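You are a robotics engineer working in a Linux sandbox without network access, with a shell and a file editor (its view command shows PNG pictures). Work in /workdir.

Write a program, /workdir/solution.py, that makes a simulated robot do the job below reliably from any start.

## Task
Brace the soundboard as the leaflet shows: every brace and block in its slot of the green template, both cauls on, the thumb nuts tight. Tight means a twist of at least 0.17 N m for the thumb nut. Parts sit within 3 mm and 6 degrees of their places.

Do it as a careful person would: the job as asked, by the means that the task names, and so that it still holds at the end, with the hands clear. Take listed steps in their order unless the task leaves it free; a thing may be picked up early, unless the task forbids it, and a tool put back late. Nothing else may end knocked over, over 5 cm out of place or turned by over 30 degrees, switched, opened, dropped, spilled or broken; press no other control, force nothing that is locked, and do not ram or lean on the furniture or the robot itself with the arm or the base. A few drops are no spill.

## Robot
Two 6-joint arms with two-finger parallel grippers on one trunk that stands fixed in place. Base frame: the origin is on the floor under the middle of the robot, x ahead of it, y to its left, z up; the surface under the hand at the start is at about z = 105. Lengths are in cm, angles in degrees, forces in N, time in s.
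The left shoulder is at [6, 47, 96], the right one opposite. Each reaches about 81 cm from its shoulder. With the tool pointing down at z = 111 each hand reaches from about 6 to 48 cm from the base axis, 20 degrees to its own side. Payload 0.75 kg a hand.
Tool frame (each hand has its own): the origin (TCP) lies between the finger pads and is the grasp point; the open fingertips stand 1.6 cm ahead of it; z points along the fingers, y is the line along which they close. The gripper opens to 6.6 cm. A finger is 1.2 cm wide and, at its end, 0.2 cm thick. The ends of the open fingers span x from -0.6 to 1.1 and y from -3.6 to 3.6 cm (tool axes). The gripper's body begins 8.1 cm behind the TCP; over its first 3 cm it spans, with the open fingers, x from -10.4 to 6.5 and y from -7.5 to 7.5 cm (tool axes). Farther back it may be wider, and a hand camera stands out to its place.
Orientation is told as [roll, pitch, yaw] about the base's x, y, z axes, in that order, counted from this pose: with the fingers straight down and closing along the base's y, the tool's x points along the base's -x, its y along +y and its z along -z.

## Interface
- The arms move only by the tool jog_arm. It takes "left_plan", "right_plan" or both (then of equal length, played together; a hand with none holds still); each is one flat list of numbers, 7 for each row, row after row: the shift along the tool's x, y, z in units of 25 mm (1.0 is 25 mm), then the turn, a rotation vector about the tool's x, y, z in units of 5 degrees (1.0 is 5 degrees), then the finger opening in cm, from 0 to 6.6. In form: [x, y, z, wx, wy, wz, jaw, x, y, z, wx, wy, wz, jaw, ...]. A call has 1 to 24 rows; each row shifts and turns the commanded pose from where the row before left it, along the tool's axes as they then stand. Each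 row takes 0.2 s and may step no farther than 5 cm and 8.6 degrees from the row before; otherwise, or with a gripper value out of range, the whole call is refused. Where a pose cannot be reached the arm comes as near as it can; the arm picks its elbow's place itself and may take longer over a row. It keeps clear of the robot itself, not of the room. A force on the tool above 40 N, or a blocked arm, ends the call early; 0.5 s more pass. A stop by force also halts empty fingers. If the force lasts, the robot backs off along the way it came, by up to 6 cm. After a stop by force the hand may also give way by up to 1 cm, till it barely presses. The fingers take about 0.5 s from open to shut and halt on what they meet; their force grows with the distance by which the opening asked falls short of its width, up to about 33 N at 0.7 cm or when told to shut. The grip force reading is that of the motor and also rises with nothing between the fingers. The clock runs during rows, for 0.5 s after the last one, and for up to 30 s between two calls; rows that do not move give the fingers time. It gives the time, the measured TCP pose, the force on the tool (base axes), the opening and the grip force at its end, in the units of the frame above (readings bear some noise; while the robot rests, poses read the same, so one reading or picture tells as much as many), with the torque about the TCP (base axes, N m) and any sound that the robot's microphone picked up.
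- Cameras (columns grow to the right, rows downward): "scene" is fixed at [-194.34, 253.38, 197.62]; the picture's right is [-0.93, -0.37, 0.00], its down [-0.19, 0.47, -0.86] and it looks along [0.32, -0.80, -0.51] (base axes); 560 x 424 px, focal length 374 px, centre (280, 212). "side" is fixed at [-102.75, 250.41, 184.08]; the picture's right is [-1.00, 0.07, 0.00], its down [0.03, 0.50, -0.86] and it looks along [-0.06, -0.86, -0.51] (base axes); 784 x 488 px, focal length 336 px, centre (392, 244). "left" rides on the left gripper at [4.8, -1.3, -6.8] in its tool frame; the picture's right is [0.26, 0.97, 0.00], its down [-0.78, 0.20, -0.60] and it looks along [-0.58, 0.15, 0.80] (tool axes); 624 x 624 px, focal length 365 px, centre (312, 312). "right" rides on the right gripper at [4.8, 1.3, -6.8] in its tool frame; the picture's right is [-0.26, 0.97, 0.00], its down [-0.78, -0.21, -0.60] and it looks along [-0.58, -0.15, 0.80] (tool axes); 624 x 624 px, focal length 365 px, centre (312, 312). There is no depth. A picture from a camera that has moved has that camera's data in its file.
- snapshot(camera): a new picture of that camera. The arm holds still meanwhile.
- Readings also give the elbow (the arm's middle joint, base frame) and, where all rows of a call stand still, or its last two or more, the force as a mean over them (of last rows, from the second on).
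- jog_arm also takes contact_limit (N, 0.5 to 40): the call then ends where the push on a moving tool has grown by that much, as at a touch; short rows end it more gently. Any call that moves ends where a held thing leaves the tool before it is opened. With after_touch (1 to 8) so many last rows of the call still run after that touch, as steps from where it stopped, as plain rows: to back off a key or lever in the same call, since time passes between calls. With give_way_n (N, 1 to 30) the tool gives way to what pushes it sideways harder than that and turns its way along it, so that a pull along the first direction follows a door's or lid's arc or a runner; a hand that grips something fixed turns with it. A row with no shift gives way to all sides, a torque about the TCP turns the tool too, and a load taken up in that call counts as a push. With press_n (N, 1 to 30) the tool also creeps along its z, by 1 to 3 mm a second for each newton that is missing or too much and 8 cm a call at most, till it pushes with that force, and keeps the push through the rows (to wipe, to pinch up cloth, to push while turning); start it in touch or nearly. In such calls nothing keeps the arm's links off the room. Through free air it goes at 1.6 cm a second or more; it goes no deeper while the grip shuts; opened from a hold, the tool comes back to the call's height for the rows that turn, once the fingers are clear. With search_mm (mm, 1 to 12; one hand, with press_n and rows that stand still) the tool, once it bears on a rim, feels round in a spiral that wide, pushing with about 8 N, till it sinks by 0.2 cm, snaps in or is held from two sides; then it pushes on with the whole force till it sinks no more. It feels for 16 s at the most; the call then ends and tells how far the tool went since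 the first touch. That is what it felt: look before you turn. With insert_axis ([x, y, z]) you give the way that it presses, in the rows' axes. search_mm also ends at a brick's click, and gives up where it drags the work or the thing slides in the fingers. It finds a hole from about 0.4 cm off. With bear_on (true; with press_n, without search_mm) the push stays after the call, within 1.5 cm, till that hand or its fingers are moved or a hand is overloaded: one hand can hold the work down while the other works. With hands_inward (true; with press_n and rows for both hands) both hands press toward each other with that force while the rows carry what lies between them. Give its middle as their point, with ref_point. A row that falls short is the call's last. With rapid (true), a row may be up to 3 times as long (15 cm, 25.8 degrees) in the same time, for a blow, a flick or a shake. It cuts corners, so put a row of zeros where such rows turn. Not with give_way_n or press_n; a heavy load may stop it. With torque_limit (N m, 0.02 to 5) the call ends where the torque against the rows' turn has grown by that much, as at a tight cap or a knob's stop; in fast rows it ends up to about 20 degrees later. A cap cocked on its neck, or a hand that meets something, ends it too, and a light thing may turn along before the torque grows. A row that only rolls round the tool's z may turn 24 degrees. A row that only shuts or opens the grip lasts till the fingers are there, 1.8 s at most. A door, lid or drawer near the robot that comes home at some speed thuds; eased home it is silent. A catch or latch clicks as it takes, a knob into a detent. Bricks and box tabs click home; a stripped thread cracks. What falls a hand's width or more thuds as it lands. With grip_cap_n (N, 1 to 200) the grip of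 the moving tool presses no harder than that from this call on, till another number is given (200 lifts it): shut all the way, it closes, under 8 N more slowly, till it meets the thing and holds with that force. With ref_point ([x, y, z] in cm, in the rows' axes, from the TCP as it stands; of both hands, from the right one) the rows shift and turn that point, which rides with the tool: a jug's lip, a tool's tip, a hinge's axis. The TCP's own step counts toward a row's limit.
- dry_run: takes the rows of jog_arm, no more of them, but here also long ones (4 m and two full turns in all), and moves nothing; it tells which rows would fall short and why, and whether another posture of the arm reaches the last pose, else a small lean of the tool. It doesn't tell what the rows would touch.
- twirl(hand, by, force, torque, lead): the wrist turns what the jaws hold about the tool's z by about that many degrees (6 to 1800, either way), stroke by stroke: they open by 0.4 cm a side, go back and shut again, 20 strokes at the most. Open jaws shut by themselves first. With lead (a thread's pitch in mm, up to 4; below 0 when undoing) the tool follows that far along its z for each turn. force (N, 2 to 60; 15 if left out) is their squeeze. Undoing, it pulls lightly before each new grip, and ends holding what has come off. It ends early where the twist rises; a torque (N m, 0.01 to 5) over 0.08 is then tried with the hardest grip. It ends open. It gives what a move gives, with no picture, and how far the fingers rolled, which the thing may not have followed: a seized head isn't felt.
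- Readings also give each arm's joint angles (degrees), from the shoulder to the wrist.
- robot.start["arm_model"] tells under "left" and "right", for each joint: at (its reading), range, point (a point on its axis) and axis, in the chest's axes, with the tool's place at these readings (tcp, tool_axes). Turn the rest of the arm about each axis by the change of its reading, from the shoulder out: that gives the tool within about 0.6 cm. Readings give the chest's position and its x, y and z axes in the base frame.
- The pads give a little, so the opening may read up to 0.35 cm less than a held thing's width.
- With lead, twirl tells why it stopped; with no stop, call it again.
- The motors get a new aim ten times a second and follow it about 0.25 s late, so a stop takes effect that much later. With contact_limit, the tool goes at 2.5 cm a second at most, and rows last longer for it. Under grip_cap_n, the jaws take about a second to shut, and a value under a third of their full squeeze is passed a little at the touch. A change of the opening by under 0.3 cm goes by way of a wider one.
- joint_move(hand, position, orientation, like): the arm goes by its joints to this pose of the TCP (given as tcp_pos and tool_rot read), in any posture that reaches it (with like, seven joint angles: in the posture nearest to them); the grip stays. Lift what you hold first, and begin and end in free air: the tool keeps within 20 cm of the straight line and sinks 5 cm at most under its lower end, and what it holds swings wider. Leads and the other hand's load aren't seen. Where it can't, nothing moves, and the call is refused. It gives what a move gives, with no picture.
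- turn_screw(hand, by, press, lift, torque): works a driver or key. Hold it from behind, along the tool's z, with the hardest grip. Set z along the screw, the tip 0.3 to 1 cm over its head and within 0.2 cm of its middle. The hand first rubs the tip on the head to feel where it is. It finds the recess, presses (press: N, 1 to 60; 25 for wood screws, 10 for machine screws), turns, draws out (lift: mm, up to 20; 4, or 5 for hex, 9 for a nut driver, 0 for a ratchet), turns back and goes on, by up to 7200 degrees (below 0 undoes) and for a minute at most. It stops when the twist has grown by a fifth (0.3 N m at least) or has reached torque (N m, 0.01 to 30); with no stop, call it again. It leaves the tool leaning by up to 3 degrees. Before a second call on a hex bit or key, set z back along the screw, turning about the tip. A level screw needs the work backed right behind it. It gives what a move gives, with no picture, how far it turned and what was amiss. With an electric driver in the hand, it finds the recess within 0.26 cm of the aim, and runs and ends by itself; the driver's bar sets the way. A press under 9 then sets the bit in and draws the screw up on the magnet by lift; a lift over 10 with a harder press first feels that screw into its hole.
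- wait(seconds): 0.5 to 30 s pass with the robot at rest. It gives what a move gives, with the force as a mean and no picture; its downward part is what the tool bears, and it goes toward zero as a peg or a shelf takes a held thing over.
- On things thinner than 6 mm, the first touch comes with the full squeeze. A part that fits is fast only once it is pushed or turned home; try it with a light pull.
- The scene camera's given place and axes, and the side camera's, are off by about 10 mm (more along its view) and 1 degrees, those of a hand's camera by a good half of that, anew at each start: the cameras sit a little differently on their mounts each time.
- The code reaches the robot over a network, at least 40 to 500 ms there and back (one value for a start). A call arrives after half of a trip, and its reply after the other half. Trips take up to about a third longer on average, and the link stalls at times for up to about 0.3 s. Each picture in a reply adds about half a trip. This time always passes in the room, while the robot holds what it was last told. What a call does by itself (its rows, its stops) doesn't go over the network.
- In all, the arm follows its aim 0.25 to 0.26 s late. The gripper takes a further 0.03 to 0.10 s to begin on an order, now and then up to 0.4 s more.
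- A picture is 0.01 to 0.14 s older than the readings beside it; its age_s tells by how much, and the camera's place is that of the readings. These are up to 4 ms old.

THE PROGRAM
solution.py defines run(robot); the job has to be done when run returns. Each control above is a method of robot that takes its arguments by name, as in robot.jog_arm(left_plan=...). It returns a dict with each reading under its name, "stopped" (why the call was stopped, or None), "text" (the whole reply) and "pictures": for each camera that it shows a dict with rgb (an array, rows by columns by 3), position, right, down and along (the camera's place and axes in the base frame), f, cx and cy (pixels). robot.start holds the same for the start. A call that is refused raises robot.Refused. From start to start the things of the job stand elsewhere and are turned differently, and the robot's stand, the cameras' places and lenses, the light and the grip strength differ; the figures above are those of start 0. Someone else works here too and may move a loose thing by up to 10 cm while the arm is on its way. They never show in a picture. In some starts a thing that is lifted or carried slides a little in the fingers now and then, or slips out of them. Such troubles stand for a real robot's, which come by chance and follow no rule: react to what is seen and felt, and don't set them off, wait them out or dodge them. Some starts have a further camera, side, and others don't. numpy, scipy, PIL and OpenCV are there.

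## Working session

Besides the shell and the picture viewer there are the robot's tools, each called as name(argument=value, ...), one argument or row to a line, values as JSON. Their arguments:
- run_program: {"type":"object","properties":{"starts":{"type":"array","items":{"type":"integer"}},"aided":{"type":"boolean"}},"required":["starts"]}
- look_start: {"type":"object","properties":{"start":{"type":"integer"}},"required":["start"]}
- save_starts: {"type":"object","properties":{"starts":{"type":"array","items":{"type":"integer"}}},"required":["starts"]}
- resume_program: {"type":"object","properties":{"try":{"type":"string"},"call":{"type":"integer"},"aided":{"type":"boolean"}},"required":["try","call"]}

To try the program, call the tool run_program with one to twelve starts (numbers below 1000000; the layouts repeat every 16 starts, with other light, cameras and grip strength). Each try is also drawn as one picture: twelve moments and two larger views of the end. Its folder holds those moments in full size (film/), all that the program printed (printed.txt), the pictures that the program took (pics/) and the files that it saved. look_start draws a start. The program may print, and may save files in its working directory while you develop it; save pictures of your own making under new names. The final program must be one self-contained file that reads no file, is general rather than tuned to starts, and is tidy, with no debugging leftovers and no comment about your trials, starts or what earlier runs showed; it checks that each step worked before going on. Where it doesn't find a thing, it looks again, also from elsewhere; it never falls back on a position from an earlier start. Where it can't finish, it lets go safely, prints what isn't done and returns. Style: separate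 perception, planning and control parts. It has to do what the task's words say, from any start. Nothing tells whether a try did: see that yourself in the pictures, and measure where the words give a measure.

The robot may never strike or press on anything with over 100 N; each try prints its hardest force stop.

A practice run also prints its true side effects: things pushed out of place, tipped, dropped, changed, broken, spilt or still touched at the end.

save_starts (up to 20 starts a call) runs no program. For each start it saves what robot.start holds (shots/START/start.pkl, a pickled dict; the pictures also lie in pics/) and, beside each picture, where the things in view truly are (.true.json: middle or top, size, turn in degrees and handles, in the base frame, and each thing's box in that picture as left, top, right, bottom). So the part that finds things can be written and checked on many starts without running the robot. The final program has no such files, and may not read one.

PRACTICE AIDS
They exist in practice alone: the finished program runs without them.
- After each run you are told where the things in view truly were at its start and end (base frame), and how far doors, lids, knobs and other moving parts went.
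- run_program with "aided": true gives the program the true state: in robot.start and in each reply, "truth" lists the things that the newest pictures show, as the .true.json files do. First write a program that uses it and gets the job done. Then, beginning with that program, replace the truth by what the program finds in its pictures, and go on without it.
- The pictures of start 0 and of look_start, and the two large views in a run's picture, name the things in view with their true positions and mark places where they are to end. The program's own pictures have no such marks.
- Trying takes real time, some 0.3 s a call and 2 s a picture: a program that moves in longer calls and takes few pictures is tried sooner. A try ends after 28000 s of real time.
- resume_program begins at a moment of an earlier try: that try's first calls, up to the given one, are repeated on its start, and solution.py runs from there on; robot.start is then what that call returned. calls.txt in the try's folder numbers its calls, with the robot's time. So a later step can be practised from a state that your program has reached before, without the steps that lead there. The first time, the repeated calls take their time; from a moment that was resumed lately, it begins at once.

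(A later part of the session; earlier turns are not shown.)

```bash
cd /workdir && cat src/d_scene.py src/g_rig.py
```

```text
# --- What is where ---------------------------------------------------------------------------------

HALF_TURN = flat_pose(0, 0, 0, 180)
LEAFLET_X = 17.8
TEMPLATE_RIM = np.c_[template_outline()[0], np.zeros(len(template_outline()[0]))]
STRAY_RING = cylinder(11, 0, 1, facets=12).corners[::2]
GRID, GRID_ORIGIN, GRID_SHAPE = 0.2, np.array([0.0, -90.0]), (600, 900)


def grid_cells(points):
    """Row and column of points in the maps of the bench."""
    cells = ((points[..., :2] - GRID_ORIGIN) / GRID).astype(int)
    return np.clip(cells[..., 0], 0, GRID_SHAPE[0] - 1), np.clip(cells[..., 1], 0, GRID_SHAPE[1] - 1)


def paint(grid, points, value):
    """Sets the cells within the hull of the points."""
    corners = np.round(((points[:, 1::-1] - GRID_ORIGIN[::-1]) / GRID - 0.5) * 8).astype(np.int32)
    cv2.fillConvexPoly(grid, cv2.convexHull(corners), float(value), shift=3)


def grown(grid, margin):
    return cv2.dilate(grid, cv2.getStructuringElement(cv2.MORPH_ELLIPSE, (2 * round(margin / GRID) + 1,) * 2))


class Scene:
    """All that the pictures have shown so far."""

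    def __init__(self):
        self.calibration = Calibration()
        self.home, self.at_home = None, True
        self.counts = dict.fromkeys(itertools.product(SIDES, ("board", "fingers")), 0)
        self.parts, self.glimpses = [], []
        self.tint_samples = {side: np.zeros((0, 3)) for side in SIDES}
        self.bare = np.zeros(GRID_SHAPE, np.uint8)

    @property
    def board(self):
        return self.calibration.board()

    def locate(self, view):
        view.locate(self.calibration.camera(view.side, view.joints), self.calibration.mount(view.side))

    def solids(self, without=None):
        return [p.solid for p in self.parts if p is not without]

    def studs(self):
        return [s.moved(self.board) for s in STUD_SOLIDS]

    def learn_fingers(self, view):
        sighting = sight_fingers(view, self.calibration.mount(view.side), not self.counts[view.side, "fingers"])
        if sighting:
            self.counts[view.side, "fingers"] += 1
            self.calibration.add(sighting)
            self.locate(view)
        return bool(sighting)

    def learn_board(self, view, solids=()):
        """Uses the template's edges, where the picture shows them, to refine the calibration."""
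        calibration = self.calibration
        if self.home is None:
            guess = spot_board(view)
            if guess is None:
                return False
            calibration.board_guess = guess
        solids, filled = self.solids() + list(solids), [p.slot for p in self.parts if p.placed]
        for slack in ((0, 0), (1.5, 3.0)):
            doubt = calibration.camera_doubt(view.side, view.joints, *slack)
            rough = np.sqrt(np.diag(doubt)).max() > 0.5
            sighting = sight_board(view, self.board, solids, filled, np.linalg.inv(doubt), rough)
            if sighting:
                break
        say('  board', sighting and f6(difference(inverse(self.board) @ view.camera, sighting.camera)), sighting and 'rough' * int(rough))
        if not sighting:
            return False
        if not self.at_home and calibration.is_surprising(sighting):
            say('  SURPRISE')
            self.loosen_board(1.0, 2.0)
        self.counts[view.side, "board"] += 1
        before = self.board
        calibration.add(sighting)
        self.board_moved(before)
        self.locate(view)
        return True

    def board_moved(self, before):
        """Takes along what lies on the board."""
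        self.home = self.board if self.home is None or self.at_home else self.home
        for part in self.parts:
            if part.pose[2, 3] > BOARD_Z - 0.5:
                part.pose = self.board @ inverse(before) @ part.pose

    def loosen_board(self, shift, angle, guess=None):
        before, self.at_home = self.board, False
        self.calibration.loosen_board(shift, angle, guess)
        self.board_moved(before)

    def learn_tint(self, view):
        self.tint_samples[view.side] = np.vstack([self.tint_samples[view.side], bench_samples(view)[::3]])

    def colouring(self, view):
        return Colouring(view, bench_tint(self.tint_samples[view.side]), [BOARD_SOLID.moved(self.board)])

    def learn_parts(self, view):
        """Notes the loose parts in a picture, and forgets those that are gone. Gives the ones seen."""
        colouring = self.colouring(view)
        self.mark_bare(view, colouring.bare)
        for part in [p for p in self.parts if p.on_bench]:
            area = view.silhouette(part.solid) & ~colouring.hidden
            if view.sees(part.solid.corners).mean() > 0.4 and area.sum() > 60 and colouring.bare[area].mean() > 0.8:
                self.parts.remove(part)
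        parts, glimpses = spot_parts(colouring)
        self.glimpses += glimpses
        return [self.merge(found) for found in parts if found.distance < 62]

    def track(self, view, part):
        """Refines the pose of a part that is known to a few millimetres. Tells whether the picture shows it there."""
        kind, others = part.kind, self.solids(part)
        span = min(6.0, np.degrees(0.8 / kind.size[0]))
        freedoms = FLAT[:2] if kind is NUT else FLAT
        found = search_part(kind, part.pose, view, freedoms, (0.4, 0.4, span)[:len(freedoms)], others)
        fit = fit_part(kind, found, [view], others, freedoms, (0.15, 0.3, 0, 0, 0, span))
        say('  track', fit and (f6(difference(part.pose, fit.pose)[[0, 1, 5]]), f6(fit.errors[[0, 1, 5]]), '%.2f' % fit.agreement))
        if not fit or fit.agreement < (0.3 if kind is NUT else 0.45):
            return False
        part.pose = nudged(part.pose, believed_step(kind, part.pose, fit, view))
        return not (part.on_bench and kind.slim and wrong_length(self.colouring(view), part) > 1.1)

    def track_nut(self, view, nut):
        """Refines the place of a nut on its stud; along the line of sight it is kept near its height."""
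        found = search_part(NUT, nut.pose, view, (0, 1, 2), (0.5, 0.5, 0.4))
        fit = fit_part(NUT, found, [view], (), (0, 1, 2), (0.3,) * 6)
        say('  tracknut', fit and (f6(fit.pose[:3, 3] - nut.pose[:3, 3]), '%.2f' % fit.agreement))
        if not fit or fit.agreement < 0.45:
            return False
        step, sight = fit.pose[:3, 3] - nut.pose[:3, 3], unit(fit.pose[:3, 3] - view.camera[:3, 3])
        weighted = sight * (1, 1, 4)
        nut.pose = shifted(nut.pose, step - sight * (weighted @ step) / (weighted @ sight))
        return True

    def misfit_in_place(self, views, part):
        """How far from home the pictures show a placed part's worst end; infinite where they don't show it well."""
        kind, length, sunk = part.kind, part.kind.size[0], part.slot < len(SLOTS)
        others = self.solids(part) + self.studs() * (kind is not NUT)
        swing, play = np.degrees(1 / length), 0.04 if kind.family != "caul" else 0.08
        found = search_part(kind, part.pose, views[0], (0, 2, 4), (0.2, 0.5, 0.4 * swing), others, sunk)
        fit = fit_part(kind, found, views, others, range(6), (0.15, play, 0.3, 0.7, 0.6 * swing, 2 * play * swing), sunk=sunk)
        if not fit:
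            return np.inf
        step = np.abs(difference(part.pose, fit.pose))
        rise, doubt = (x[2] + x[4] / swing / 2 for x in (step, fit.errors))
        say('  inplace', len(views), f6(difference(part.pose, fit.pose)), 'rise %.2f doubt %.2f a %.2f' % (rise, doubt, fit.agreement))
        return max(rise, step[:2].max() - 0.15) if fit.agreement > 0.55 and doubt < 0.3 else np.inf

    def merge(self, found):
        """Enters a part that a picture shows, as a new one or as a better measure of a known one. Gives the entry."""
        touched = [p for p in self.parts if p.on_bench and (p.overlaps(found) or np.linalg.norm(p.centre - found.centre) < 1.4)]
        for part in touched:
            piece = part.kind.size[0] > found.kind.size[0] and part.solid.clearance(found.core).max() < 0.3
            if piece and found.distance > 0.8 * part.distance:
                return None
        twin = next((p for p in touched if np.linalg.norm(p.centre - found.centre) < 1.4), None)
        self.parts = [p for p in self.parts if p is twin or p not in touched] + [found] * (twin is None)
        if twin is None:
            return found
        same = twin.kind is found.kind
        if same:
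            if twin.pose[:3, 0] @ found.pose[:3, 0] < 0:
                found.pose, found.notch_votes = found.pose @ HALF_TURN, -found.notch_votes
            twin.notch_votes += found.notch_votes
        if found.distance < max(twin.distance, 30):
            twin.kind, twin.pose, twin.distance = found.kind, found.pose, found.distance
            twin.notch_votes = twin.notch_votes if same else found.notch_votes
        return twin

    def mark_bare(self, view, bare):
        rows, columns = np.mgrid[2:GRID_SHAPE[0]:5, 2:GRID_SHAPE[1]:5]
        ground = np.dstack([GRID_ORIGIN[0] + GRID * (rows + 0.5), GRID_ORIGIN[1] + GRID * (columns + 0.5), rows * 0 + TABLE_Z])
        pixels = view.project(ground)
        seen = view.in_frame(pixels) & (np.linalg.norm(ground - view.camera[:3, 3], axis=2) < 65)
        seen &= sample(cv2.erode(bare.astype(np.uint8), np.ones((5, 5))), pixels) > 0
        self.bare |= cv2.resize(seen.astype(np.uint8), GRID_SHAPE[::-1], interpolation=cv2.INTER_NEAREST)

    def bench_limits(self):
        """The least and greatest x and y of the bench, in the frame that the board had at first."""
        cells = np.argwhere(cv2.erode(self.bare, np.ones((11, 11)))[::5, ::5])
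        if len(cells) < 500:
            return np.array([-20.0, -60.0]), np.array([36.0, 60.0])
        points = carry(inverse(self.home), np.c_[GRID_ORIGIN + 5 * GRID * cells, np.zeros(len(cells))])[:, :2]
        return np.percentile(points, 0.2, axis=0) - 1, np.percentile(points, 99.8, axis=0) + 1

    def unexplained(self):
        """Patches of the bench that no known thing covers: first where something was glimpsed, then where nothing was seen."""
        low, high = self.bench_limits()
        bench = np.zeros(GRID_SHAPE, np.float32)
        paint(bench, carry(self.home, box((low[0], high[0] - 2), (low[1], high[1]), (0, 1)).corners), 1)
        free = (bench > 0) & (self.relief().wide < TABLE_Z + 0.1)
        glimpses = [g for g in self.glimpses if free[grid_cells(g)].mean() > 0.6 and self.bare[grid_cells(g)].mean() < 0.7]
        unknown = free & (self.bare == 0) & (cv2.erode(bench, np.ones((21, 21))) > 0)
        count, labels = cv2.connectedComponents(cv2.morphologyEx(unknown.astype(np.uint8), cv2.MORPH_OPEN, np.ones((5, 5))))
        patches = sorted((np.argwhere(labels == n) for n in range(1, count)), key=len, reverse=True)
        return (sorted(glimpses, key=lambda g: -np.ptp(g, axis=0).max())
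                + [np.c_[GRID_ORIGIN + GRID * cells, np.full(len(cells), TABLE_Z)] for cells in patches])

    def in_the_way(self, goal, points):
        """Which sets of points (..., n, 3) the board would come too near, or shut in behind it, were it slid to this point."""
        def clearance(*shifts):
            return Solid(np.vstack([here + shift for shift in shifts])).clearance(points).min(axis=-1)

        here, way, back = carry(self.board, BOARD_SOLID.corners), goal - self.board[:3, 3], 14 * self.home[:3, 0]
        shut_in = (clearance(way, way + back) < 0) & (clearance(0, back) > 1)
        return shut_in | (clearance(0, way) < np.minimum(2.2, clearance(0) - 0.4))

    def obstacles(self, goal):
        return [p for p in self.parts if p.on_bench and self.in_the_way(goal, carry(p.pose, PART_SKIN[p.kind]))]

    def imagined(self, board):
        """The scene as it would be with the board slid to this pose and its way cleared."""
        scene, step, gone = copy(self), board @ inverse(self.board), self.obstacles(board[:3, 3])
        scene.calibration = copy(self.calibration)
        scene.calibration.board_guess = step @ self.calibration.board_guess
        scene.parts = [p if p.on_bench else replace(p, pose=step @ p.pose) for p in self.parts if p not in gone]
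        return scene

    def loose(self, kind):
        return [p for p in self.parts if p.kind is kind and not p.placed]

    def occupant(self, number):
        return next((p for p in self.parts if p.slot == number), None)

    def missing(self):
        """The kinds of which fewer are known than the job needs."""
        return [kind for kind in KINDS if sum(p.kind is kind for p in self.parts) < kind.count]

    def surplus(self):
        """The loose parts of kinds of which too many are known, those seen least well first."""
        parts = [p for p in self.parts if p.on_bench and sum(q.kind is p.kind for q in self.parts) > p.kind.count]
        return sorted(parts, key=lambda p: -p.distance)

    def relief(self, without=None):
        """The height of everything on and round the bench."""
        low, high = self.bench_limits()
        fixed = [(box((-60, 60), (low[1] - 40, low[1] - 1), (0, 1)).corners, 106),
                 (box((-60, 60), (high[1] + 12, high[1] + 40), (0, 1)).corners, 106),
                 (box((high[0] + 1, 70), (-99, 99), (0, 1)).corners, 200)]
        fixed += [(box((LEAFLET_X + 0.3 * (z - TABLE_Z), 38), (-22, 21), (0, 1)).corners, z + 1) for z in range(80, 107)]
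        tops = [(carry(self.home, corners), z) for corners, z in fixed]
        tops += [(carry(self.board, BOARD_SOLID.corners), BOARD_Z), (carry(self.board, TEMPLATE_RIM), TEMPLATE_Z)]
        tops += [(s.corners, s.corners[:, 2].max()) for s in self.solids(without) + self.studs()]
        heights, strays = np.full((2, *GRID_SHAPE), TABLE_Z, np.float32)
        for corners, z in sorted(tops, key=lambda top: top[1]):
            paint(heights, corners, z)
        for part in sorted((p for p in self.parts if p is not without and p.on_bench), key=lambda p: p.kind.size[2]):
            paint(strays, (part.solid.corners[:, None] + STRAY_RING).reshape(-1, 3), part.solid.corners[:, 2].max())
        return Relief(heights, strays)


class Relief:
    """A height map, widened by three margins and also by how far loose things may have been moved."""

    def __init__(self, heights, strays):
        self.close, self.snug, self.wide = (grown(heights, margin) for margin in (0.2, 0.6, 1.2))
        self.roomy = np.maximum(self.wide, strays)

    def headroom(self, points, level):
        """The least height of a set of points (..., n, 3) above one of the maps."""
        return (points[..., 2] - level[grid_cells(points)]).min(axis=-1)


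# ======================================================================================
# Skills: looking, travelling, picking up and setting down
# ======================================================================================

@dataclass
class Load:
    """A part in a hand, and its pose in the tool's frame."""
    part: Part
    grasp: Grasp
    hold: np.ndarray
    refuge: np.ndarray      # a pose at which this hand can set it down again
    felt: bool = False      # whether a touch has shown how far it stands out of the fingers


def rest_pose(side):
    return tool_pose((30, 40 * SIGN[side], 112), 0, -10)


class Rig:
    """Both arms and what they know of the scene."""

    def __init__(self, robot):
        self.scene = Scene()
        self.calibration = self.scene.calibration
        self.arms = {side: Arm(robot, side, self.calibration) for side in SIDES}
        self.loads = dict.fromkeys(SIDES)
        self.steadying = None       # the hand that is holding a seated part still

    def other_arm(self, side):
        return arm_solids(self.calibration, other(side), self.arms[other(side)].joints)

    def travel(self, side, goal, jaw=None, make_room=True):
        """Takes the tool, and what it holds, to a pose by a clear route."""
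        arm, load, gap = self.arms[side], self.loads[side], self.arms[side].gap
        points = np.vstack([finger_skin(gap)[::3], finger_skin(gap if jaw is None else jaw)[::3], BODY_SKIN]
                           + ([carry(load.hold, PART_SKIN[load.part.kind])] if load else []))
        relief = self.scene.relief(load and load.part)
        route = plan_route(self.calibration, side, arm.tool, goal, points, relief, self.other_arm(side))
        if route is None and make_room:
            self.rest(other(side))
            route = plan_route(self.calibration, side, arm.tool, goal, points, relief, self.other_arm(side))
        route = route or plan_detour(self.calibration, side, arm.tool, goal, points, relief, self.other_arm(side))
        if route is None:
            raise Setback("no clear way")
        if not arm.follow(route + [goal], jaw):
            raise Setback(arm.stopped)
        if load and (abs(arm.gap - gap) > 0.3 or np.linalg.norm(difference(arm.tool, goal)[:3]) > 2.5):
            raise Setback(f"the {load.part.kind.name} has caught on something")
        arm.anchor()
        if load:
            load.part.pose = arm.tool @ load.hold

    def at_rest(self, side):
        return np.linalg.norm(self.arms[side].tool[:3, 3] - rest_pose(side)[:3, 3]) < 4

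    def rest(self, side):
        if not self.at_rest(side) and side != self.steadying:
            self.travel(side, rest_pose(side), make_room=False)

    def look(self, side):
        """Takes a picture and learns from it where the board is."""
        view, load = self.arms[side].snapshot(), self.loads[side]
        self.scene.locate(view)
        if load:
            load.part.pose = view.tool @ load.hold
        self.scene.learn_board(view, self.other_arm(side))
        return view

    def glide(self, side, goal):
        """A move high above everything, for when the scene isn't known yet."""
        arm = self.arms[side]
        goal = within_reach(self.calibration, side, goal)
        start, end = (self.calibration.joints_for(side, t)[0] for t in (arm.tool, goal))
        count = len(straight(arm.tool, goal)) + 1
        way = self.calibration.tool(side, np.linspace(start, end, count + 1)[1:])
        heights = np.linspace(arm.tool[2, 3], goal[2, 3], count + 1)[1:]
        arm.follow(list(within_reach(self.calibration, side, shifted(way, UP * (heights - way[:, 2, 3])[:, None]))) + [goal], 6.6)

    def find_board(self):
        """Finds the board, and learns from it and from the fingers where both hands truly are. Gives the pictures."""
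        scene = self.scene
        for side in SIDES:
            arm = self.arms[side]
            self.glide(side, shifted(arm.tool, UP * max(1, 113 - arm.tool[2, 3])))
            arm.anchor()
        views = []
        for side in SIDES:
            s = SIGN[side]
            self.glide(other(side), rest_pose(other(side)))
            places = [(38, 14, -30, -10), (44, 8, -50, 5), (34, 24, -20, -5), (30, 4, -15, 0), (48, 20, -60, 10), (28, 30, -45, 10)]
            for x, y, yaw, lean in places:
                self.glide(side, tool_pose((x, s * y, 112), s * yaw, lean))
                view = self.arms[side].snapshot()
                scene.locate(view)
                scene.learn_tint(view)
                scene.learn_fingers(view)
                scene.learn_board(view)
                views.append(view)
                if scene.counts[side, "board"] >= 2:
                    break
            else:
                raise Setback("the board isn't to be seen")
            for x, y, z, yaw, lean in ((-9, 8, 97, -75, 20), (-8, 12, 98, 15, -10)):
                self.glide(side, scene.board @ tool_pose((x, s * y, z), s * yaw, lean))
                self.look(side)
            self.glide(side, shifted(self.arms[side].tool, (-8, 8 * s, 112 - self.arms[side].tool[2, 3])))
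        return views

    def use(self, side):
        """Gets the other arm out of the way."""
        self.rest(other(side))
        return self.arms[side]

    def survey(self, turn=0.0):
        """Looks over both halves of the bench."""
        for side in SIDES[::-1]:
            s = SIGN[side]
            self.use(side)
            for x, y, z, lean in ((-17, 27, 112, -10), (-17, 39, 112, -10), (-17, 50, 112, -10), (-2, 44, 110, 0)):
                goal = self.scene.home @ tool_pose((x, s * y, z), turn, lean)
                self.travel(side, within_reach(self.calibration, side, goal), 6.6)
                view = self.look(side)
                self.scene.learn_tint(view)
                self.scene.learn_parts(view)

    def nearer_side(self, point):
        return "left" if point[1] > 0 else "right"

    def look_at(self, side, points, near, distance, slant=15.0, sides=()):
        """Brings the open hand to where it sees the points, and takes a picture."""
        arm = self.use(side)
        near = arm.tool if near is None else near
        for goal in plan_looks(self.scene, side, points, near, distance, self.scene.relief(), self.other_arm(side), slant, sides)[:4]:
            try:
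                self.travel(side, goal, 6.6)
            except Setback:
                if arm.stopped:
                    raise
                continue
            return self.look(side)
        raise Setback("no place to look from")

    def look_around(self, point, radius, distance, slant=15.0):
        """Notes the loose parts round a point of the bench."""
        ring = point + cylinder(radius, 0, 1, facets=8).corners[::2]
        self.scene.learn_parts(self.look_at(self.nearer_side(point), ring, None, distance, slant))

    def complete_survey(self):
        """Looks more closely at what may have been mistaken or is still unexplained, as long as parts are missing."""
        visited, checked = [], []
        for _ in range(16):
            doubtful = next((p for p in self.scene.surplus() if p not in checked), None)
            if doubtful:
                checked.append(doubtful)
                self.look_around(doubtful.pose[:3, 3], doubtful.kind.size[0] / 2 + 2, max(20, 1.3 * doubtful.kind.size[0]))
                continue
            patches = [p for p in self.scene.unexplained() if all(np.linalg.norm(p.mean(axis=0) - v) > 4 for v in visited)]
            if not patches or not self.scene.missing():
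                break
            middle = patches[0].mean(axis=0)
            visited.append(middle)
            axes = np.linalg.svd(patches[0] - middle, full_matrices=False)[2][:2]
            extents = np.clip(np.abs((patches[0] - middle) @ axes.T).max(axis=0) * 1.4 + 3, 5, 18)
            say('closer', [k.name for k in self.scene.missing()], f6(middle), f6(extents))
            ring = middle + (rot(2, np.arange(0, 360, 30))[:, :2, 0] * extents) @ axes
            self.scene.learn_parts(self.look_at(self.nearer_side(middle), ring, None, 18 + 1.3 * extents[0]))

    def search(self, point):
        """Looks for missing parts: round a point first, then wherever the bench is unexplained, then all over it."""
        self.scene.glimpses = []
        for radius, distance, slant in ((13, 32, 10), (16, 42, 30)):
            if self.scene.missing():
                self.look_around(point, radius, distance, slant)
        self.complete_survey()
        if self.scene.missing():
            self.scene.bare[:] = 0
            self.survey(15.0)
            self.complete_survey()

    def inspect(self, side, part, near, sides=()):
        """Measures a loose part from close by."""
        length = part.kind.size[0]
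        points = carry(part.pose, part.kind.solid.corners * (1 + 1.5 / length, 1, 1))
        view = self.look_at(side, points, near, max(20, 1.15 * length), 35 if sides else 15, sides)
        if part.on_bench and part in self.scene.learn_parts(view):
            return
        if part not in self.scene.parts or (not self.scene.track(view, part) and part.on_bench):
            raise Lost(part)

    def sight_board_anew(self, side):
        """Measures where the board is, after it may have been moved."""
        for distance, slant in ((30, 15), (24, 35), (40, 25), (45, 10)):
            before = self.scene.counts[side, "board"]
            view = self.look_at(side, carry(self.scene.board, TEMPLATE_RIM[::20] * 0.8 + TEMPLATE_Z * UP), None, distance, slant)
            if self.scene.counts[side, "board"] > before:
                return
            self.scene.loosen_board(3.0, 6.0, spot_board(view) if distance > 30 else None)
            if self.scene.learn_board(view, self.other_arm(side)):
                return
        raise Setback("the board isn't to be seen")
```

```bash
cd /workdir && cat src/h_hands.py
```

```text
IN_PADS = (0, 2, 4)
LEDGES = {UPPER_CROSS: LOWER_CROSS.size[2], CAUL: STUD_TOP_Z - COLLAR_Z, NUT: STUD_TOP_Z - COLLAR_Z - CAUL.size[2]}
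SWAYS = {"brace": ((0.25, 0.3, 0), (0.35, 0.3, 0.8), (0.25, 0.2, 0.5), (0.5, 0.45, 1.2)),
         "block": ((0.25, 0.25, 0), (0.35, 0.35, 1.5), (0.2, 0.2, 1), (0.5, 0.5, 2.5)),
         "caul": ((0.25, 0.25, 0), (0.35, 0.3, 0.6), (0.2, 0.2, 0.4), (0.55, 0.4, 1)),
         "nut": ((0.15, 0.15, 0), (0.22, 0.22, 0), (0.12, 0.12, 0), (0.3, 0.3, 0))}
PRESSES = ((3.5, 1.0, 0.5), (1.8, 1.8, 1.0), (6, 1.8, 1.0), (8, 2.2, 1.5))
MESHES = ((0.3, 0.3, 0.4), (0.4, 0.4, 1.0), (0.2, 0.2, 1.6), (0.55, 0.55, 0.8), (0.4, 0.4, 1.0))
LONGEST_LEAD = 5.8           # how far a command may lead the hand before the arm counts as blocked
SNUG, TIGHT = 0.22, 0.42     # twists as read, in N m: more than a free nut gives, and ample


class Hands(Rig):
    """Takes parts up, sets them down and fits them into their places."""

    def shut_on(self, side, part, grasp):
        """Lowers the open fingers round a part and shuts them. Gives the pose at which the tool was aimed."""
        arm = self.arms[side]
        rise = UP * (part.kind.size[2] - carry(grasp.tool, (PAD_X, 0, TIP_Z))[2] + 1.8)
        self.travel(side, shifted(part.pose @ grasp.tool, rise), grasp.opening)
        view = self.look(side)
        if not part.placed and not self.scene.track(view, part) and part.on_bench:
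            raise Lost(part)
        tool = part.pose @ grasp.tool
        arm.settle(shifted(tool, rise * 0.7), 0.25, 1)
        for tries in (2, 1, 1, 3):
            arm.follow([shifted(tool, rise * 0.7)] * (tries != 2) + list(straight(shifted(tool, rise * 0.7), tool, 0.8)))
            arm.settle(tool, 0.15 if tries == 2 else 0.25, tries)
            say('  pick miss', f6(difference(tool, arm.tool)[:3]))
            if np.linalg.norm(difference(tool, arm.tool)[:3]) < 0.38:
                break
            arm.learn_lag(0.3)
        else:
            raise Setback(f"the fingers don't get down round the {part.kind.name}")
        arm.set_jaw(0.0)
        say('  gap', arm.gap, 'after', f6(difference(tool, arm.tool)[:3]))
        if not -0.4 < arm.gap - grasp.width < 0.15:
            raise Setback(f"the fingers missed the {part.kind.name}")
        return tool

    def steady(self, side, part, helped):
        """Holds a seated brace down and upright, clear of where the other hand is going to work."""
        self.use(side)
        joints = self.calibration.joints_for(other(side), helped)[0]
        grasp = plan_steadying(self.scene, side, part, arm_solids(self.calibration, other(side), joints))
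        if grasp is None:
            raise Setback(f"no room to hold the {part.kind.name}")
        say(' steady', side, gdesc(grasp), 't', clock(self))
        self.shut_on(side, part, grasp)
        self.arms[side].relax(3.0)
        self.steadying = side
        say('  steadied', self.arms[side].force, full(self, 'lower cross'))

    def grip(self, side, part, grasp, refuge):
        """Takes hold of a part."""
        arm, tool = self.arms[side], self.shut_on(side, part, grasp)
        tip = carry(inverse(part.pose) @ arm.tool, (PAD_X, 0, TIP_Z)) - carry(grasp.tool, (PAD_X, 0, TIP_Z))
        pitch = difference(tool, arm.tool)[4]
        along = grasp.held[:3, :3] @ np.diag([1, 0, 1]) @ grasp.held[:3, :3].T
        held = shifted(grasp.held, along @ tip) @ pose((PAD_X, 0, TIP_Z)) @ pose(rotation=rot(1, pitch)) @ pose((-PAD_X, 0, -TIP_Z))
        self.loads[side] = Load(part, grasp, inverse(held), refuge)
        part.slot = None

    def lift(self, side):
        arm = self.arms[side]
        if not arm.follow(straight(arm.tool, shifted(arm.tool, UP * 1.5), 0.75)):
            raise Setback(arm.stopped)

    def check_hold(self, side):
        """Measures how the part sits in the fingers. Tells whether it is seen about where it should be."""
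        load, view = self.loads[side], self.look(side)
        kind, guess = load.part.kind, view.tool @ load.hold
        crosswise = abs(load.hold[1, 0]) > 0.7 and kind is not NUT
        in_pads = (1, 2, 3) if crosswise else (0, 1, 2) if kind is NUT else IN_PADS
        spread = np.array([0.04, 0.04, 0.08, 0.4, 0.4, 0.3])
        spread[in_pads[0]], spread[2] = 0.12, 0.02 if load.felt else 0.1
        fit = fit_part(kind, guess, [view], (), range(6), spread)
        found = search_part(kind, guess, view, in_pads, (0.8, 0.5, 0.5 if kind is NUT else 6))
        slid = fit_part(kind, found, [view], (), range(6), spread * 2)
        say('  hold', *[f and '[%s | %.2f]' % (f6(difference(guess, f.pose)), f.agreement) for f in (fit, slid)])
        if slid and slid.agreement > (fit.agreement if fit else 0) + 0.15:
            fit = slid
        if fit and fit.agreement > 0.4:
            load.hold = nudged(load.hold, believed_step(kind, guess, fit, view))
        return bool(fit) and fit.agreement > 0.25

    def bring(self, side, goal, height):
        """Carries the held part to that height over its goal."""
        self.travel(side, shifted(goal, UP * height) @ inverse(self.loads[side].hold))

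    def work(self, side, goal, way):
        """Takes the held part along a way of poses and pushes in its goal's frame. Gives the height at which it ends."""
        arm, hold, (poses, pushes) = self.arms[side], self.loads[side].hold, way
        if not arm.follow(goal @ poses @ inverse(hold), in_touch=True, pushes=pushes @ goal[:3, :3].T):
            raise Setback(arm.stopped)
        say('   work%d' % len(poses), f6(difference(goal, arm.tool @ hold)), arm.force, live(self, self.loads[side].part))
        return self.offset(side, goal)[2]

    def offset(self, side, goal):
        """Where the held part is, in its goal's frame."""
        return (inverse(goal) @ self.arms[side].tool @ self.loads[side].hold)[:3, 3]

    def release(self, side):
        """Lets go of the held part where it is, and lifts the fingers off it."""
        arm, load = self.arms[side], self.loads[side]
        tool = arm.tool
        load.part.pose = tool @ load.hold
        arm.relax(3.0)
        say('   relaxed', f6(arm.tool[:3, 3] - tool[:3, 3]))
        if arm.tool[2, 3] > tool[2, 3] + 0.12:
            arm.follow([tool] * 2, pushes=[-2.0 * UP] * 2)
        arm.set_jaw(load.grasp.opening)
        say('   opened', f6(arm.tool[:3, 3] - tool[:3, 3]))
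        self.loads[side] = None
        rise = load.part.kind.size[2] - carry(inverse(load.hold), (PAD_X, 0, TIP_Z))[2] + 1.0
        arm.follow(straight(tool, shifted(tool, UP * rise), 0.8))

    def put_down(self, side, goal):
        """Sets the held part down on a flat surface."""
        part = self.loads[side].part
        self.bring(side, goal, 1.2)
        self.check_hold(side)
        self.work(side, goal, touch_way(0.9))
        self.release(side)
        part.pose, part.distance = laid_flat(part.pose, goal[2, 3]), np.inf

    def set_aside(self, side):
        """Sets the held part down at the handiest free place."""
        load, relief = self.loads[side], self.scene.relief(self.loads[side].part)
        rests = np.concatenate([places(self.scene, relief, load.part.kind) for places in (places_on_bench, places_on_template)])
        rests = np.concatenate([rests, rests @ HALF_TURN])
        tools = rests @ inverse(load.hold)
        costs = posture_costs(self.calibration, side, tools) + np.linalg.norm(difference(self.arms[side].tool, tools), axis=1) / 30
        for n in np.argsort(costs)[:100]:
            if np.isfinite(costs[n]) and hand_is_clear(relief, tools[n], (load.grasp.width + 0.4, load.grasp.opening)):
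                return self.put_down(side, rests[n])
        return self.put_down(side, load.refuge)

    def hover(self, side, goal, height):
        """Brings the held part to that height over its goal, from above."""
        arm, held = self.arms[side], inverse(self.loads[side].hold)
        for _ in range(3):
            arm.follow([shifted(goal, UP * (height + h)) @ held for h in (0.5, 0.6, 0.4, 0.2, 0)])
            arm.learn_lag(0.3)
            say('   hover', f6(self.offset(side, goal) - height * UP))
            if np.linalg.norm(self.offset(side, goal) - height * UP) < 0.42:
                break

    def touch_down(self, side, spot):
        """Touches the held part down at a pose where it finds a firm rest, to learn how far it stands out of the fingers."""
        load = self.loads[side]
        self.arms[side].follow([shifted(spot, 0.9 * UP) @ inverse(load.hold)])
        error = self.work(side, spot, touch_way(0.6))
        if abs(error) < 0.6:
            load.hold, load.felt = shifted(load.hold, -error * load.hold[:3, 2]), True

    def press_home(self, side, goal, height, home):
        """Works a part that has found its way in down to that height. Tells whether it got there."""
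        for press in PRESSES:
            while True:
                before, height = height, self.work(side, goal, circling_way(max(height - 0.6, home - 0.1), *press))
                if height < home:
                    return True
                if height > before - 0.15:
                    break
        return False

    def mesh(self, side, goal):
        """Works the upper cross brace on through the lower one's notch and into its slot, without lifting it again."""
        offset, stalls = self.offset(side, goal), 0
        lowest = offset[2]
        while offset[2] > 0.05 and stalls < (2 if lowest < 0.15 else 8):
            aim = goal @ pose(np.clip(-offset, -0.4, 0.4) * (1, 1, 0) * bool(stalls))
            say('   mesh', stalls, f6(offset), full(self, 'lower cross'))
            if offset[2] < 0.6 and stalls % 2:
                height = self.work(side, goal, circling_way(0, 2.0, 2.2 + 0.2 * stalls, 1.0))
            else:
                height = self.work(side, aim, sway_way(offset[2], 0.15, *MESHES[stalls % len(MESHES)], 0.1))
            stalls, lowest = (0, height) if height < lowest - 0.15 else (stalls + 1, lowest)
            offset = self.offset(side, goal)

    def seat(self, side, place):
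        """Fits the held part into a place, given in the board's frame, till it is felt to go in."""
        kind = self.loads[side].part.kind
        ledge, slotted = LEDGES.get(kind, SLOT_DEPTH), kind.family in ("brace", "block")
        home = 0.05 if slotted else 0.2 + NUT_RUN * (kind is NUT)
        for count, sway in enumerate(SWAYS[kind.family]):
            if count:
                self.scene.loosen_board(0.2, 0.5)
                self.bring(side, self.scene.board @ place, ledge + 8)
                self.look(side)
            self.bring(side, self.scene.board @ place, ledge + 1.2)
            if not self.check_hold(side):
                raise Setback(f"the {kind.name} has shifted in the fingers")
            goal = self.scene.board @ place
            self.scene.loosen_board(0.05, 0.12)
            if slotted:
                self.touch_down(side, goal @ pose((0.6 * bool(kind.notch), 0.6, ledge)))
            for sink in (0.6, 0.1, 0.6):
                self.hover(side, goal, ledge + 0.45)
                say('   sway', sway, sink)
                height = self.work(side, goal, sway_way(ledge, 0.3, *sway, sink))
                if height > ledge - (0.12 if ledge == SLOT_DEPTH else 0.3):
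                    continue
                if kind is UPPER_CROSS:
                    return self.mesh(side, goal)
                if height < home - 0.05 or self.press_home(side, goal, height, home):
                    return
                break
        raise Setback(f"the {kind.name} didn't go into its place")

    def drag(self, arm, shift, width, lift):
        """Moves the gripped board by so much, leading the hand by what it has failed to follow. Gives how far it got.

        The arm is stiff along its reach but weak across it. Where it is too weak, it rocks the board in and out.
        """
        start, way, moved, lead, rock = arm.tool, unit(shift), np.zeros(3), np.zeros(2), 0.0
        outward = unit((start[:3, 3] - shoulder(arm.side)) * (1, 1, 0))
        across = np.cross(UP, outward)
        for beat in range(12 + int(2.5 * np.linalg.norm(shift))):
            lack = shift - moved
            say('   drag', f6(lack[:2]), f6(lead), rock, arm.gap, arm.force, board_truth(self) or full(self, 'caul'))
            if lack @ way < 0.6 or abs(arm.gap - width) > 0.4:
                break
            stride = lack - way * (max(0.0, lack @ way - 1.5) + 0.3)
            push = (5 * lead[0] + rock * (-1) ** beat) * outward + lift * UP
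            tools = shifted(start, moved + lead[1] * across + np.linspace(0, stride, 4)[1:])
            went = arm.follow(tools, in_touch=True, pushes=[push] * len(tools))
            before, moved = moved, (arm.tool[:3, 3] - start[:3, 3]) * (1, 1, 0)
            if not went:
                break
            lead = np.clip(lead + np.array([outward, across]) @ (before + stride - moved), (-3.5, -LONGEST_LEAD), (3.5, LONGEST_LEAD))
            if abs(lead[1]) == LONGEST_LEAD and (moved - before) @ way < 0.4:
                rock = min(rock + 2.5, 12.5)
        return moved

    def slide_board(self, shift):
        """Slides the board over the bench by a caul, a cross brace or a stud."""
        plan = plan_handle(self.scene, shift)
        if plan is None:
            raise Setback("no handle of the board is in reach")
        side, handle, grasp, lift = plan
        paint(self.scene.bare, carry(self.scene.board, BOARD_SOLID.corners), 1)
        arm = self.use(side)
        self.travel(side, shifted(self.scene.board @ handle @ grasp.tool, 5 * UP), grasp.opening)
        self.look(side)
        tool = self.scene.board @ handle @ grasp.tool
        arm.follow(straight(arm.tool, tool, 1.0))
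        arm.settle(tool, 0.2, 2)
        arm.set_jaw(0.0)
        moved = self.drag(arm, shift, grasp.width, lift)
        arm.relax()
        arm.set_jaw(grasp.opening)
        self.scene.loosen_board(0.6, 3.0, shifted(self.scene.board, moved))
        arm.follow(straight(arm.tool, shifted(arm.tool, 5 * UP), 1.0))
        self.sight_board_anew(side)

    def centre_on(self, side, nut):
        """Measures where a nut is, from between the open fingers, in case the board has crept."""
        if not self.scene.track_nut(self.look(side), nut):
            raise Setback("the thumb nut isn't on its stud")

    def grip_nut(self, arm, tools):
        """Opens the hand, swings it back along a stroke and shuts it on the nut."""
        at = np.linalg.norm(difference(arm.tool, tools)[:, 3:], axis=1).argmin()
        if not arm.follow([*tools[at:2:-4], tools[1], tools[0], tools[0]], NUT_OPENING, jaw_first=True, rapid=True):
            raise Setback(arm.stopped)
        arm.anchor()
        if np.linalg.norm(difference(arm.tool, tools[0])[:3]) > 0.3:
            arm.follow([tools[0]])
            arm.settle(tools[0], 0.3, 2)
        say('   grip', f6(carry(arm.tool, (PAD_X, 0, 1.1)) - carry(tools[0], (PAD_X, 0, 1.1))))
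        arm.set_jaw(0.0)
        if abs(arm.gap - NUT_GAP) > 0.25:
            raise Setback("the fingers missed the thumb nut")

    def spin_nut(self, arm, nut, sweep):
        """Turns the gripped nut by up to so much. Tells whether it ran freely."""
        quick = tilt_of(arm.tool) > 168 and nut.turned + sweep < NUT_TURN - 150
        angles = np.linspace(0, sweep, int(sweep / (20 if quick else 8)) + 2)[1:]
        arm.follow(turned_about(arm.tool, nut.centre, angles), torque_limit=0.15 if quick else 0.1, rapid=bool(quick))
        return not arm.stopped and arm.torque[2] < SNUG

    def prove_tight(self, arm, nut, sweep):
        """Turns the gripped nut on in small steps. Tells whether the twist rose to that of a tight nut, and held."""
        twists = []
        for tool in turned_about(arm.tool, nut.centre, np.arange(4, min(sweep, 48) + 1, 4)):
            if not arm.follow([tool], in_touch=bool(twists)):
                raise Setback(arm.stopped)
            twists.append(arm.torque[2])
            if twists[-1] > TIGHT or (len(twists) > 2 and twists[-3] > SNUG and np.mean(twists[-3:]) > SNUG):
                say('   proof', f6(twists), 'ok')
                return True
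        say('   proof', f6(twists))
        return False

    def screw_down(self, nut):
        """Turns a nut that sits on its stud, stroke by stroke, till it is tight. Tells whether it is."""
        side, stroke = best_stroke(self.scene, nut.slot)
        if len(stroke) < 5:
            raise Setback("no room to turn the thumb nut")
        arm, seat = self.use(side), (self.scene.board @ PLACES[nut.slot][1])[:3, 3]
        stroke, middle, sweep = shifted(stroke, -seat), len(stroke) // 2, 5 * len(stroke) - 5
        nut.pose = self.scene.board @ nut_place(nut.slot, nut.turned)
        say(' screw', nut.slot, side, sweep, 'lean %.0f' % (180 - tilt_of(stroke[0])), 't', clock(self))
        self.travel(side, shifted(stroke[middle], nut.pose[:3, 3] + 2.5 * UP), NUT_OPENING)
        self.centre_on(side, nut)
        arm.follow([shifted(stroke[middle], nut.pose[:3, 3] + h * UP) for h in (1.6, 0.8, 0)])
        free, nut.tight = nut.turned < NUT_TURN, False
        for count in range(1, int(1.6 * NUT_TURN / sweep) + 6):
            self.grip_nut(arm, shifted(stroke, nut.pose[:3, 3]))
            gripped, before = arm.tool, nut_place(nut.slot, nut.turned)
            if free:
                free = self.spin_nut(arm, nut, sweep)
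            else:
                nut.tight = self.prove_tight(arm, nut, sweep)
                free = arm.torque[2] < 0.7 * SNUG
            nut.turned += (20 - yaw_of(arm.tool @ inverse(gripped))) % 360 - 20
            nut.pose = nut.pose @ inverse(before) @ nut_place(nut.slot, nut.turned)
            say('  stroke %.0f' % nut.turned, free, arm.torque[2], arm.gap, live(self, nut), board_truth(self))
            if nut.tight or not free or count % 5 == 0:
                arm.relax()
                arm.set_jaw(NUT_OPENING)
                arm.anchor()
                if nut.tight:
                    break
                self.scene.loosen_board(0.1, 0.3)
                self.centre_on(side, nut)
        arm.follow(straight(arm.tool, shifted(arm.tool, 3 * UP), 1.0), NUT_OPENING, jaw_first=True)
        nut.pose = self.scene.board @ nut_place(nut.slot, NUT_TURN if nut.tight else nut.turned)
        self.scene.loosen_board(0.3, 1.0)
        self.sight_board_anew(side)
        return nut.tight
```

```bash
cd /workdir && cat src/i_job.py
```

```text
# ======================================================================================
# The job
# ======================================================================================

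SLOT_PLACES, CAUL_PLACES, NUT_PLACES = ([n for n, (kind, _) in enumerate(PLACES) if kind.family in families]
                                        for families in (("brace", "block"), ("caul",), ("nut",)))


class Job(Hands):
    """Works through the leaflet, looking again and retrying where a step fails."""

    def attempt(self, step, *arguments, tries=4):
        """Repeats a step till it reports success, tidying up after each setback. Tells whether it succeeded."""
        trouble = None
        for _ in range(tries):
            try:
                if trouble:
                    self.recover(trouble)
                trouble = None
                if step(*arguments):
                    return True
            except (Setback, ValueError, cv2.error) as setback:
                say('SETBACK', repr(setback), clock(self), '' if isinstance(setback, Setback) else __import__('traceback').format_exc())
                trouble = setback
        if trouble:
            self.recover(trouble)
        return False

    def back_off(self, side):
        """Lifts a hand clear of what is under it. Gives the part that has slipped out of it, if one has."""
        arm, load = self.arms[side], self.loads[side]
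        slipped = load and arm.gap < load.grasp.width - 0.45 and load.part
        if load:
            load.part.pose = arm.tool @ load.hold
        if slipped:
            self.loads[side] = None
        if side == self.steadying:
            self.steadying = None
        if arm.tool[2, 3] < 92:
            if not self.loads[side]:
                arm.relax()
                arm.set_jaw(min(6.6, max(arm.jaw, arm.gap + 1.0)))
            arm.follow(straight(arm.tool, within_reach(self.calibration, side, shifted(arm.tool, 4 * UP)), 1.0))
        arm.anchor()
        return slipped

    def recover(self, trouble):
        """Gets the hands free and the knowledge of the scene right again."""
        lost = [part for part in map(self.back_off, sorted(SIDES, key=lambda side: side == self.steadying)) if part]
        lost += [trouble.part] if isinstance(trouble, Lost) else []
        self.scene.parts = [p for p in self.scene.parts if p not in lost]
        for side in SIDES:
            if self.loads[side]:
                self.set_aside(side)
        for part in lost:
            self.search(part.centre * (1, 1, 0) + TABLE_Z * UP)
        if not lost and self.scene.home is not None:
            self.scene.loosen_board(0.3, 1.0)
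            self.sight_board_anew(min(SIDES, key=self.at_rest))

    def choose(self, number, shunned):
        """The loose part that is easiest to bring to a place."""
        kind, goals = PLACES[number][0], self.scene.board @ ways_to_lie(number)
        if not self.scene.loose(kind):
            self.search(carry(self.scene.home, (0, 35 if kind.family == "brace" else -35, TABLE_Z)))
        parts = self.scene.loose(kind)
        if not parts:
            raise Setback(f"no {kind.name} is to be seen")
        return min(parts, key=lambda p: plan_carries(self.scene, p, goals, shunned)[1]) if len(parts) > 1 else parts[0]

    def find_notch(self, side, part):
        """Turns a cross brace's frame towards its notch."""
        for _ in range(3):
            if abs(part.notch_votes) < 0.8:
                self.inspect(side, part, None, [part.pose[:3, 1], -part.pose[:3, 1]] * (part.kind is UPPER_CROSS))
        say('  votes %.2f' % part.notch_votes)
        if part.notch_votes < 0:
            part.pose, part.notch_votes = part.pose @ HALF_TURN, -part.notch_votes

    def take(self, part, places, shunned, busy=None):
        """Picks a part up to bring it to one of the places (board's frame). Gives the arm and the place.

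        Where it takes several carries, the first is made, and there is nothing to give.
        """
        def plan():
            carries, _ = plan_carries(self.scene, part, self.scene.board @ places, shunned, busy)
            if carries is None or part.kind is not kind:
                raise Setback(f"the {kind.name} can't be brought to its place")
            return carries

        kind = part.kind
        first = plan()[0]
        self.inspect(first.side, part, part.pose @ first.grasp.tool)
        if kind.notch:
            self.find_notch(first.side, part)
        first, *later = plan()
        say(' carry', part.kind.name, f6(part.centre), '>'.join(c.side[0] + gdesc(c.grasp) for c in [first] + later), 't', clock(self))
        place = inverse(self.scene.board) @ first.goal
        self.use(first.side)
        shunned.append((first.side, first.grasp))
        self.grip(first.side, part, first.grasp, first.goal if later else part.pose)
        self.lift(first.side)
        if not later:
            return first.side, place
        self.put_down(first.side, first.goal)
        shunned.clear()
        return None, None

    def shunt(self, part, goal, shunned):
        """Makes one carry towards getting a part out of the board's way to a point."""
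        rests = places_on_bench(self.scene, self.scene.relief(part), part.kind)
        rests = rests[~self.scene.in_the_way(goal, carry_all(rests, 1.05 * PART_SKIN[part.kind]))]
        side, place = self.take(part, inverse(self.scene.board) @ rests, shunned)
        if side:
            self.put_down(side, self.scene.board @ place)

    def move_board(self, goal):
        """Clears the way and slides the board to a point of the bench, in stages."""
        shunned = []
        for _ in range(14):
            lack, obstacles = goal - self.scene.board[:3, 3], self.scene.obstacles(goal)
            if np.linalg.norm(lack) < 1.3:
                return True
            if obstacles:
                self.shunt(obstacles[0], goal, shunned)
            else:
                self.slide_board(lack / np.ceil(np.linalg.norm(lack) / 11))
        return False

    def advance(self, number, shunned):
        """Makes one carry towards filling a place. Tells whether the place is now filled."""
        part = self.choose(number, shunned)
        if part.kind is UPPER_CROSS:
            return self.advance_across(part, number, shunned)
        side, place = self.take(part, ways_to_lie(number), shunned)
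        if side is None:
            return False
        self.seat(side, place)
        return self.leave(side, number, place)

    def advance_across(self, part, number, shunned):
        """The same for the upper cross brace. It would roll the lower one over, so the other hand holds that meanwhile."""
        lower = self.scene.occupant(number - 1)
        helper = min(SIDES, key=lambda side: shoulder(side) @ lower.pose[:3, 0])
        side, place = self.take(part, ways_to_lie(number), shunned, helper)
        if side is None:
            return False
        load = self.loads[side]
        self.steady(helper, lower, self.scene.board @ place @ inverse(load.hold))
        self.seat(side, place)
        for _ in range(3):
            if self.leave(side, number, place):
                self.back_off(helper)
                return True
            self.grip(side, part, load.grasp, load.refuge)
            self.mesh(side, self.scene.board @ place)
        raise Setback(f"the {part.kind.name} didn't go into its place")

    def leave(self, side, number, place):
        """Lets go of the held part in its place. Tells whether it is seen to be at home there."""
        part = self.loads[side].part
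        self.release(side)
        part.slot, part.turned = number, 0.0
        part.pose = self.scene.board @ (nut_place(number, 0) if part.kind is NUT else place)
        return self.confirm(side, part)

    def confirm(self, side, part):
        """Looks, from both sides if need be, whether a part is at home in its place. If not, it counts as loose again."""
        views, sides = [], [part.pose[:3, 1], -part.pose[:3, 1]]
        for limit in (0.16, 0.22):
            views.append(self.look_at(side, part.solid.corners, None, max(16, 0.9 * part.kind.size[0]), 38, sides))
            misfit = self.scene.misfit_in_place(views, part)
            say('  confirm %.2f' % misfit, 'TRUE', true_offset(self, part))
            if misfit < limit + 0.1 * (part.slot not in SLOT_PLACES):
                return True
            sides = [min(sides, key=lambda s: s @ (views[0].camera[:3, 3] - part.centre))]
        part.slot, part.pose = None, shifted(part.pose, 0.15 * UP)
        return False

    def fill(self, number):
        """Brings a place within reach and puts the right part into it, unless it is there."""
        shunned = []
        for _ in range(2):
            self.attempt(self.berth_for, number, tries=3)
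            if self.scene.occupant(number) or self.attempt(self.advance, number, shunned, tries=6):
                return True
        return False

    def draw_board(self):
        """Draws the board nearer, as far as it rests safely on the bench, so that the arms reach all its places."""
        pull = np.clip(-self.scene.bench_limits()[0][0] - FOOT_X - 1.7, 0, 5.6)
        return self.move_board(carry(self.scene.home, (-pull, 0, 0)))

    def return_board(self):
        """Slides the board back to just short of where it was, clear of the leaflet."""
        return self.move_board(carry(self.scene.home, (-2.4, 0, 0)))

    def berth_for(self, number):
        """Slides the board sideways, if a place is too far from both arms."""
        berth = plan_berth(self.scene, number)
        say(' berth', number, berth)
        return berth is None or (self.move_board(berth) and can_fill(self.scene, number))

    def fasten(self, number):
        """Puts a nut on a stud, unless one is there, and tightens it."""
        return self.fill(number) and self.attempt(lambda: self.screw_down(self.scene.occupant(number)))

    def fasten_all(self):
        """Tightens the nuts, the near ones first. Tightening one end of a caul may slacken the other, which is tried again."""
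        queue = sorted(NUT_PLACES, key=lambda n: PLACES[n][1][0, 3])
        for _ in range(10):
            number = queue.pop(0)
            before = self.scene.occupant(number).turned if self.scene.occupant(number) else 0
            if self.fasten(number) and self.scene.occupant(number).turned > before + 60:
                mate = next(n for n in NUT_PLACES if n != number and PLACES[n][1][1, 3] == PLACES[number][1][1, 3])
                queue += [mate] * (mate not in queue)
            dump(self, 'n%d' % _)
            if not queue:
                break

    def review(self, numbers):
        """Looks once more at parts that are in their places; those that have come out count as loose again."""
        parts = [p for p in map(self.scene.occupant, numbers) if p and p.kind is not LOWER_CROSS]
        for side in SIDES:
            own = [p for p in parts if self.nearer_side(p.centre) == side]
            view = own and self.look_at(side, np.vstack([p.solid.corners for p in own]), None, 26, 30)
            for part in own:
                if self.scene.misfit_in_place([view], part) > 0.22:
                    self.confirm(side, part)
        return True

    def fill_all(self, numbers):
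        """Fills places in their order, then checks them all. Tells whether all are filled."""
        for _ in range(3):
            for number in numbers:
                if not self.scene.occupant(number):
                    if not self.fill(number):
                        return False
                    dump(self, 'p%d' % number)
            self.attempt(self.review, numbers)
            if all(map(self.scene.occupant, numbers)):
                return True
        return False

    def take_stock(self):
        views = self.find_board() if min(self.scene.counts[side, "board"] for side in SIDES) < 2 else []
        self.survey()
        for view in views:
            self.scene.locate(view)
            self.scene.learn_parts(view)
        self.complete_survey()
        return True

    def brace(self):
        """Does the job, step by step."""
        if self.attempt(self.take_stock):
            dump(self, 'survey')
            self.attempt(self.draw_board)
            dump(self, 'drawn')
            self.assemble()

    def assemble(self):
        if self.fill_all(SLOT_PLACES) and self.fill_all(CAUL_PLACES):
            self.fasten_all()
        self.attempt(self.return_board)

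    def clear_hands(self):
        """Sets down what the hands still hold and draws them back."""
        for side in SIDES:
            if self.loads[side]:
                self.set_aside(side)
            self.rest(side)
        return True

    def undone(self):
        """What is left to do, in words."""
        left = [f"a {kind.name} isn't in its place" for n, (kind, _) in enumerate(PLACES) if not self.scene.occupant(n)]
        left += ["a thumb nut isn't tight" for p in self.scene.parts if p.placed and p.kind is NUT and not p.tight]
        if self.scene.home is not None and np.linalg.norm(difference(self.scene.home, self.scene.board)[:3]) > 4.5:
            left.append("the board isn't back in its place")
        return left


def run(robot):
    job = Job(robot)
    try:
        job.brace()
    except Setback as setback:
        print("Stopped:", setback)
    try:
        job.attempt(job.clear_hands)
    except Setback as setback:
        print("The hands couldn't be drawn back:", setback)
    print("Not done: " + "; ".join(job.undone()) if job.undone() else "The soundboard is braced.")
```

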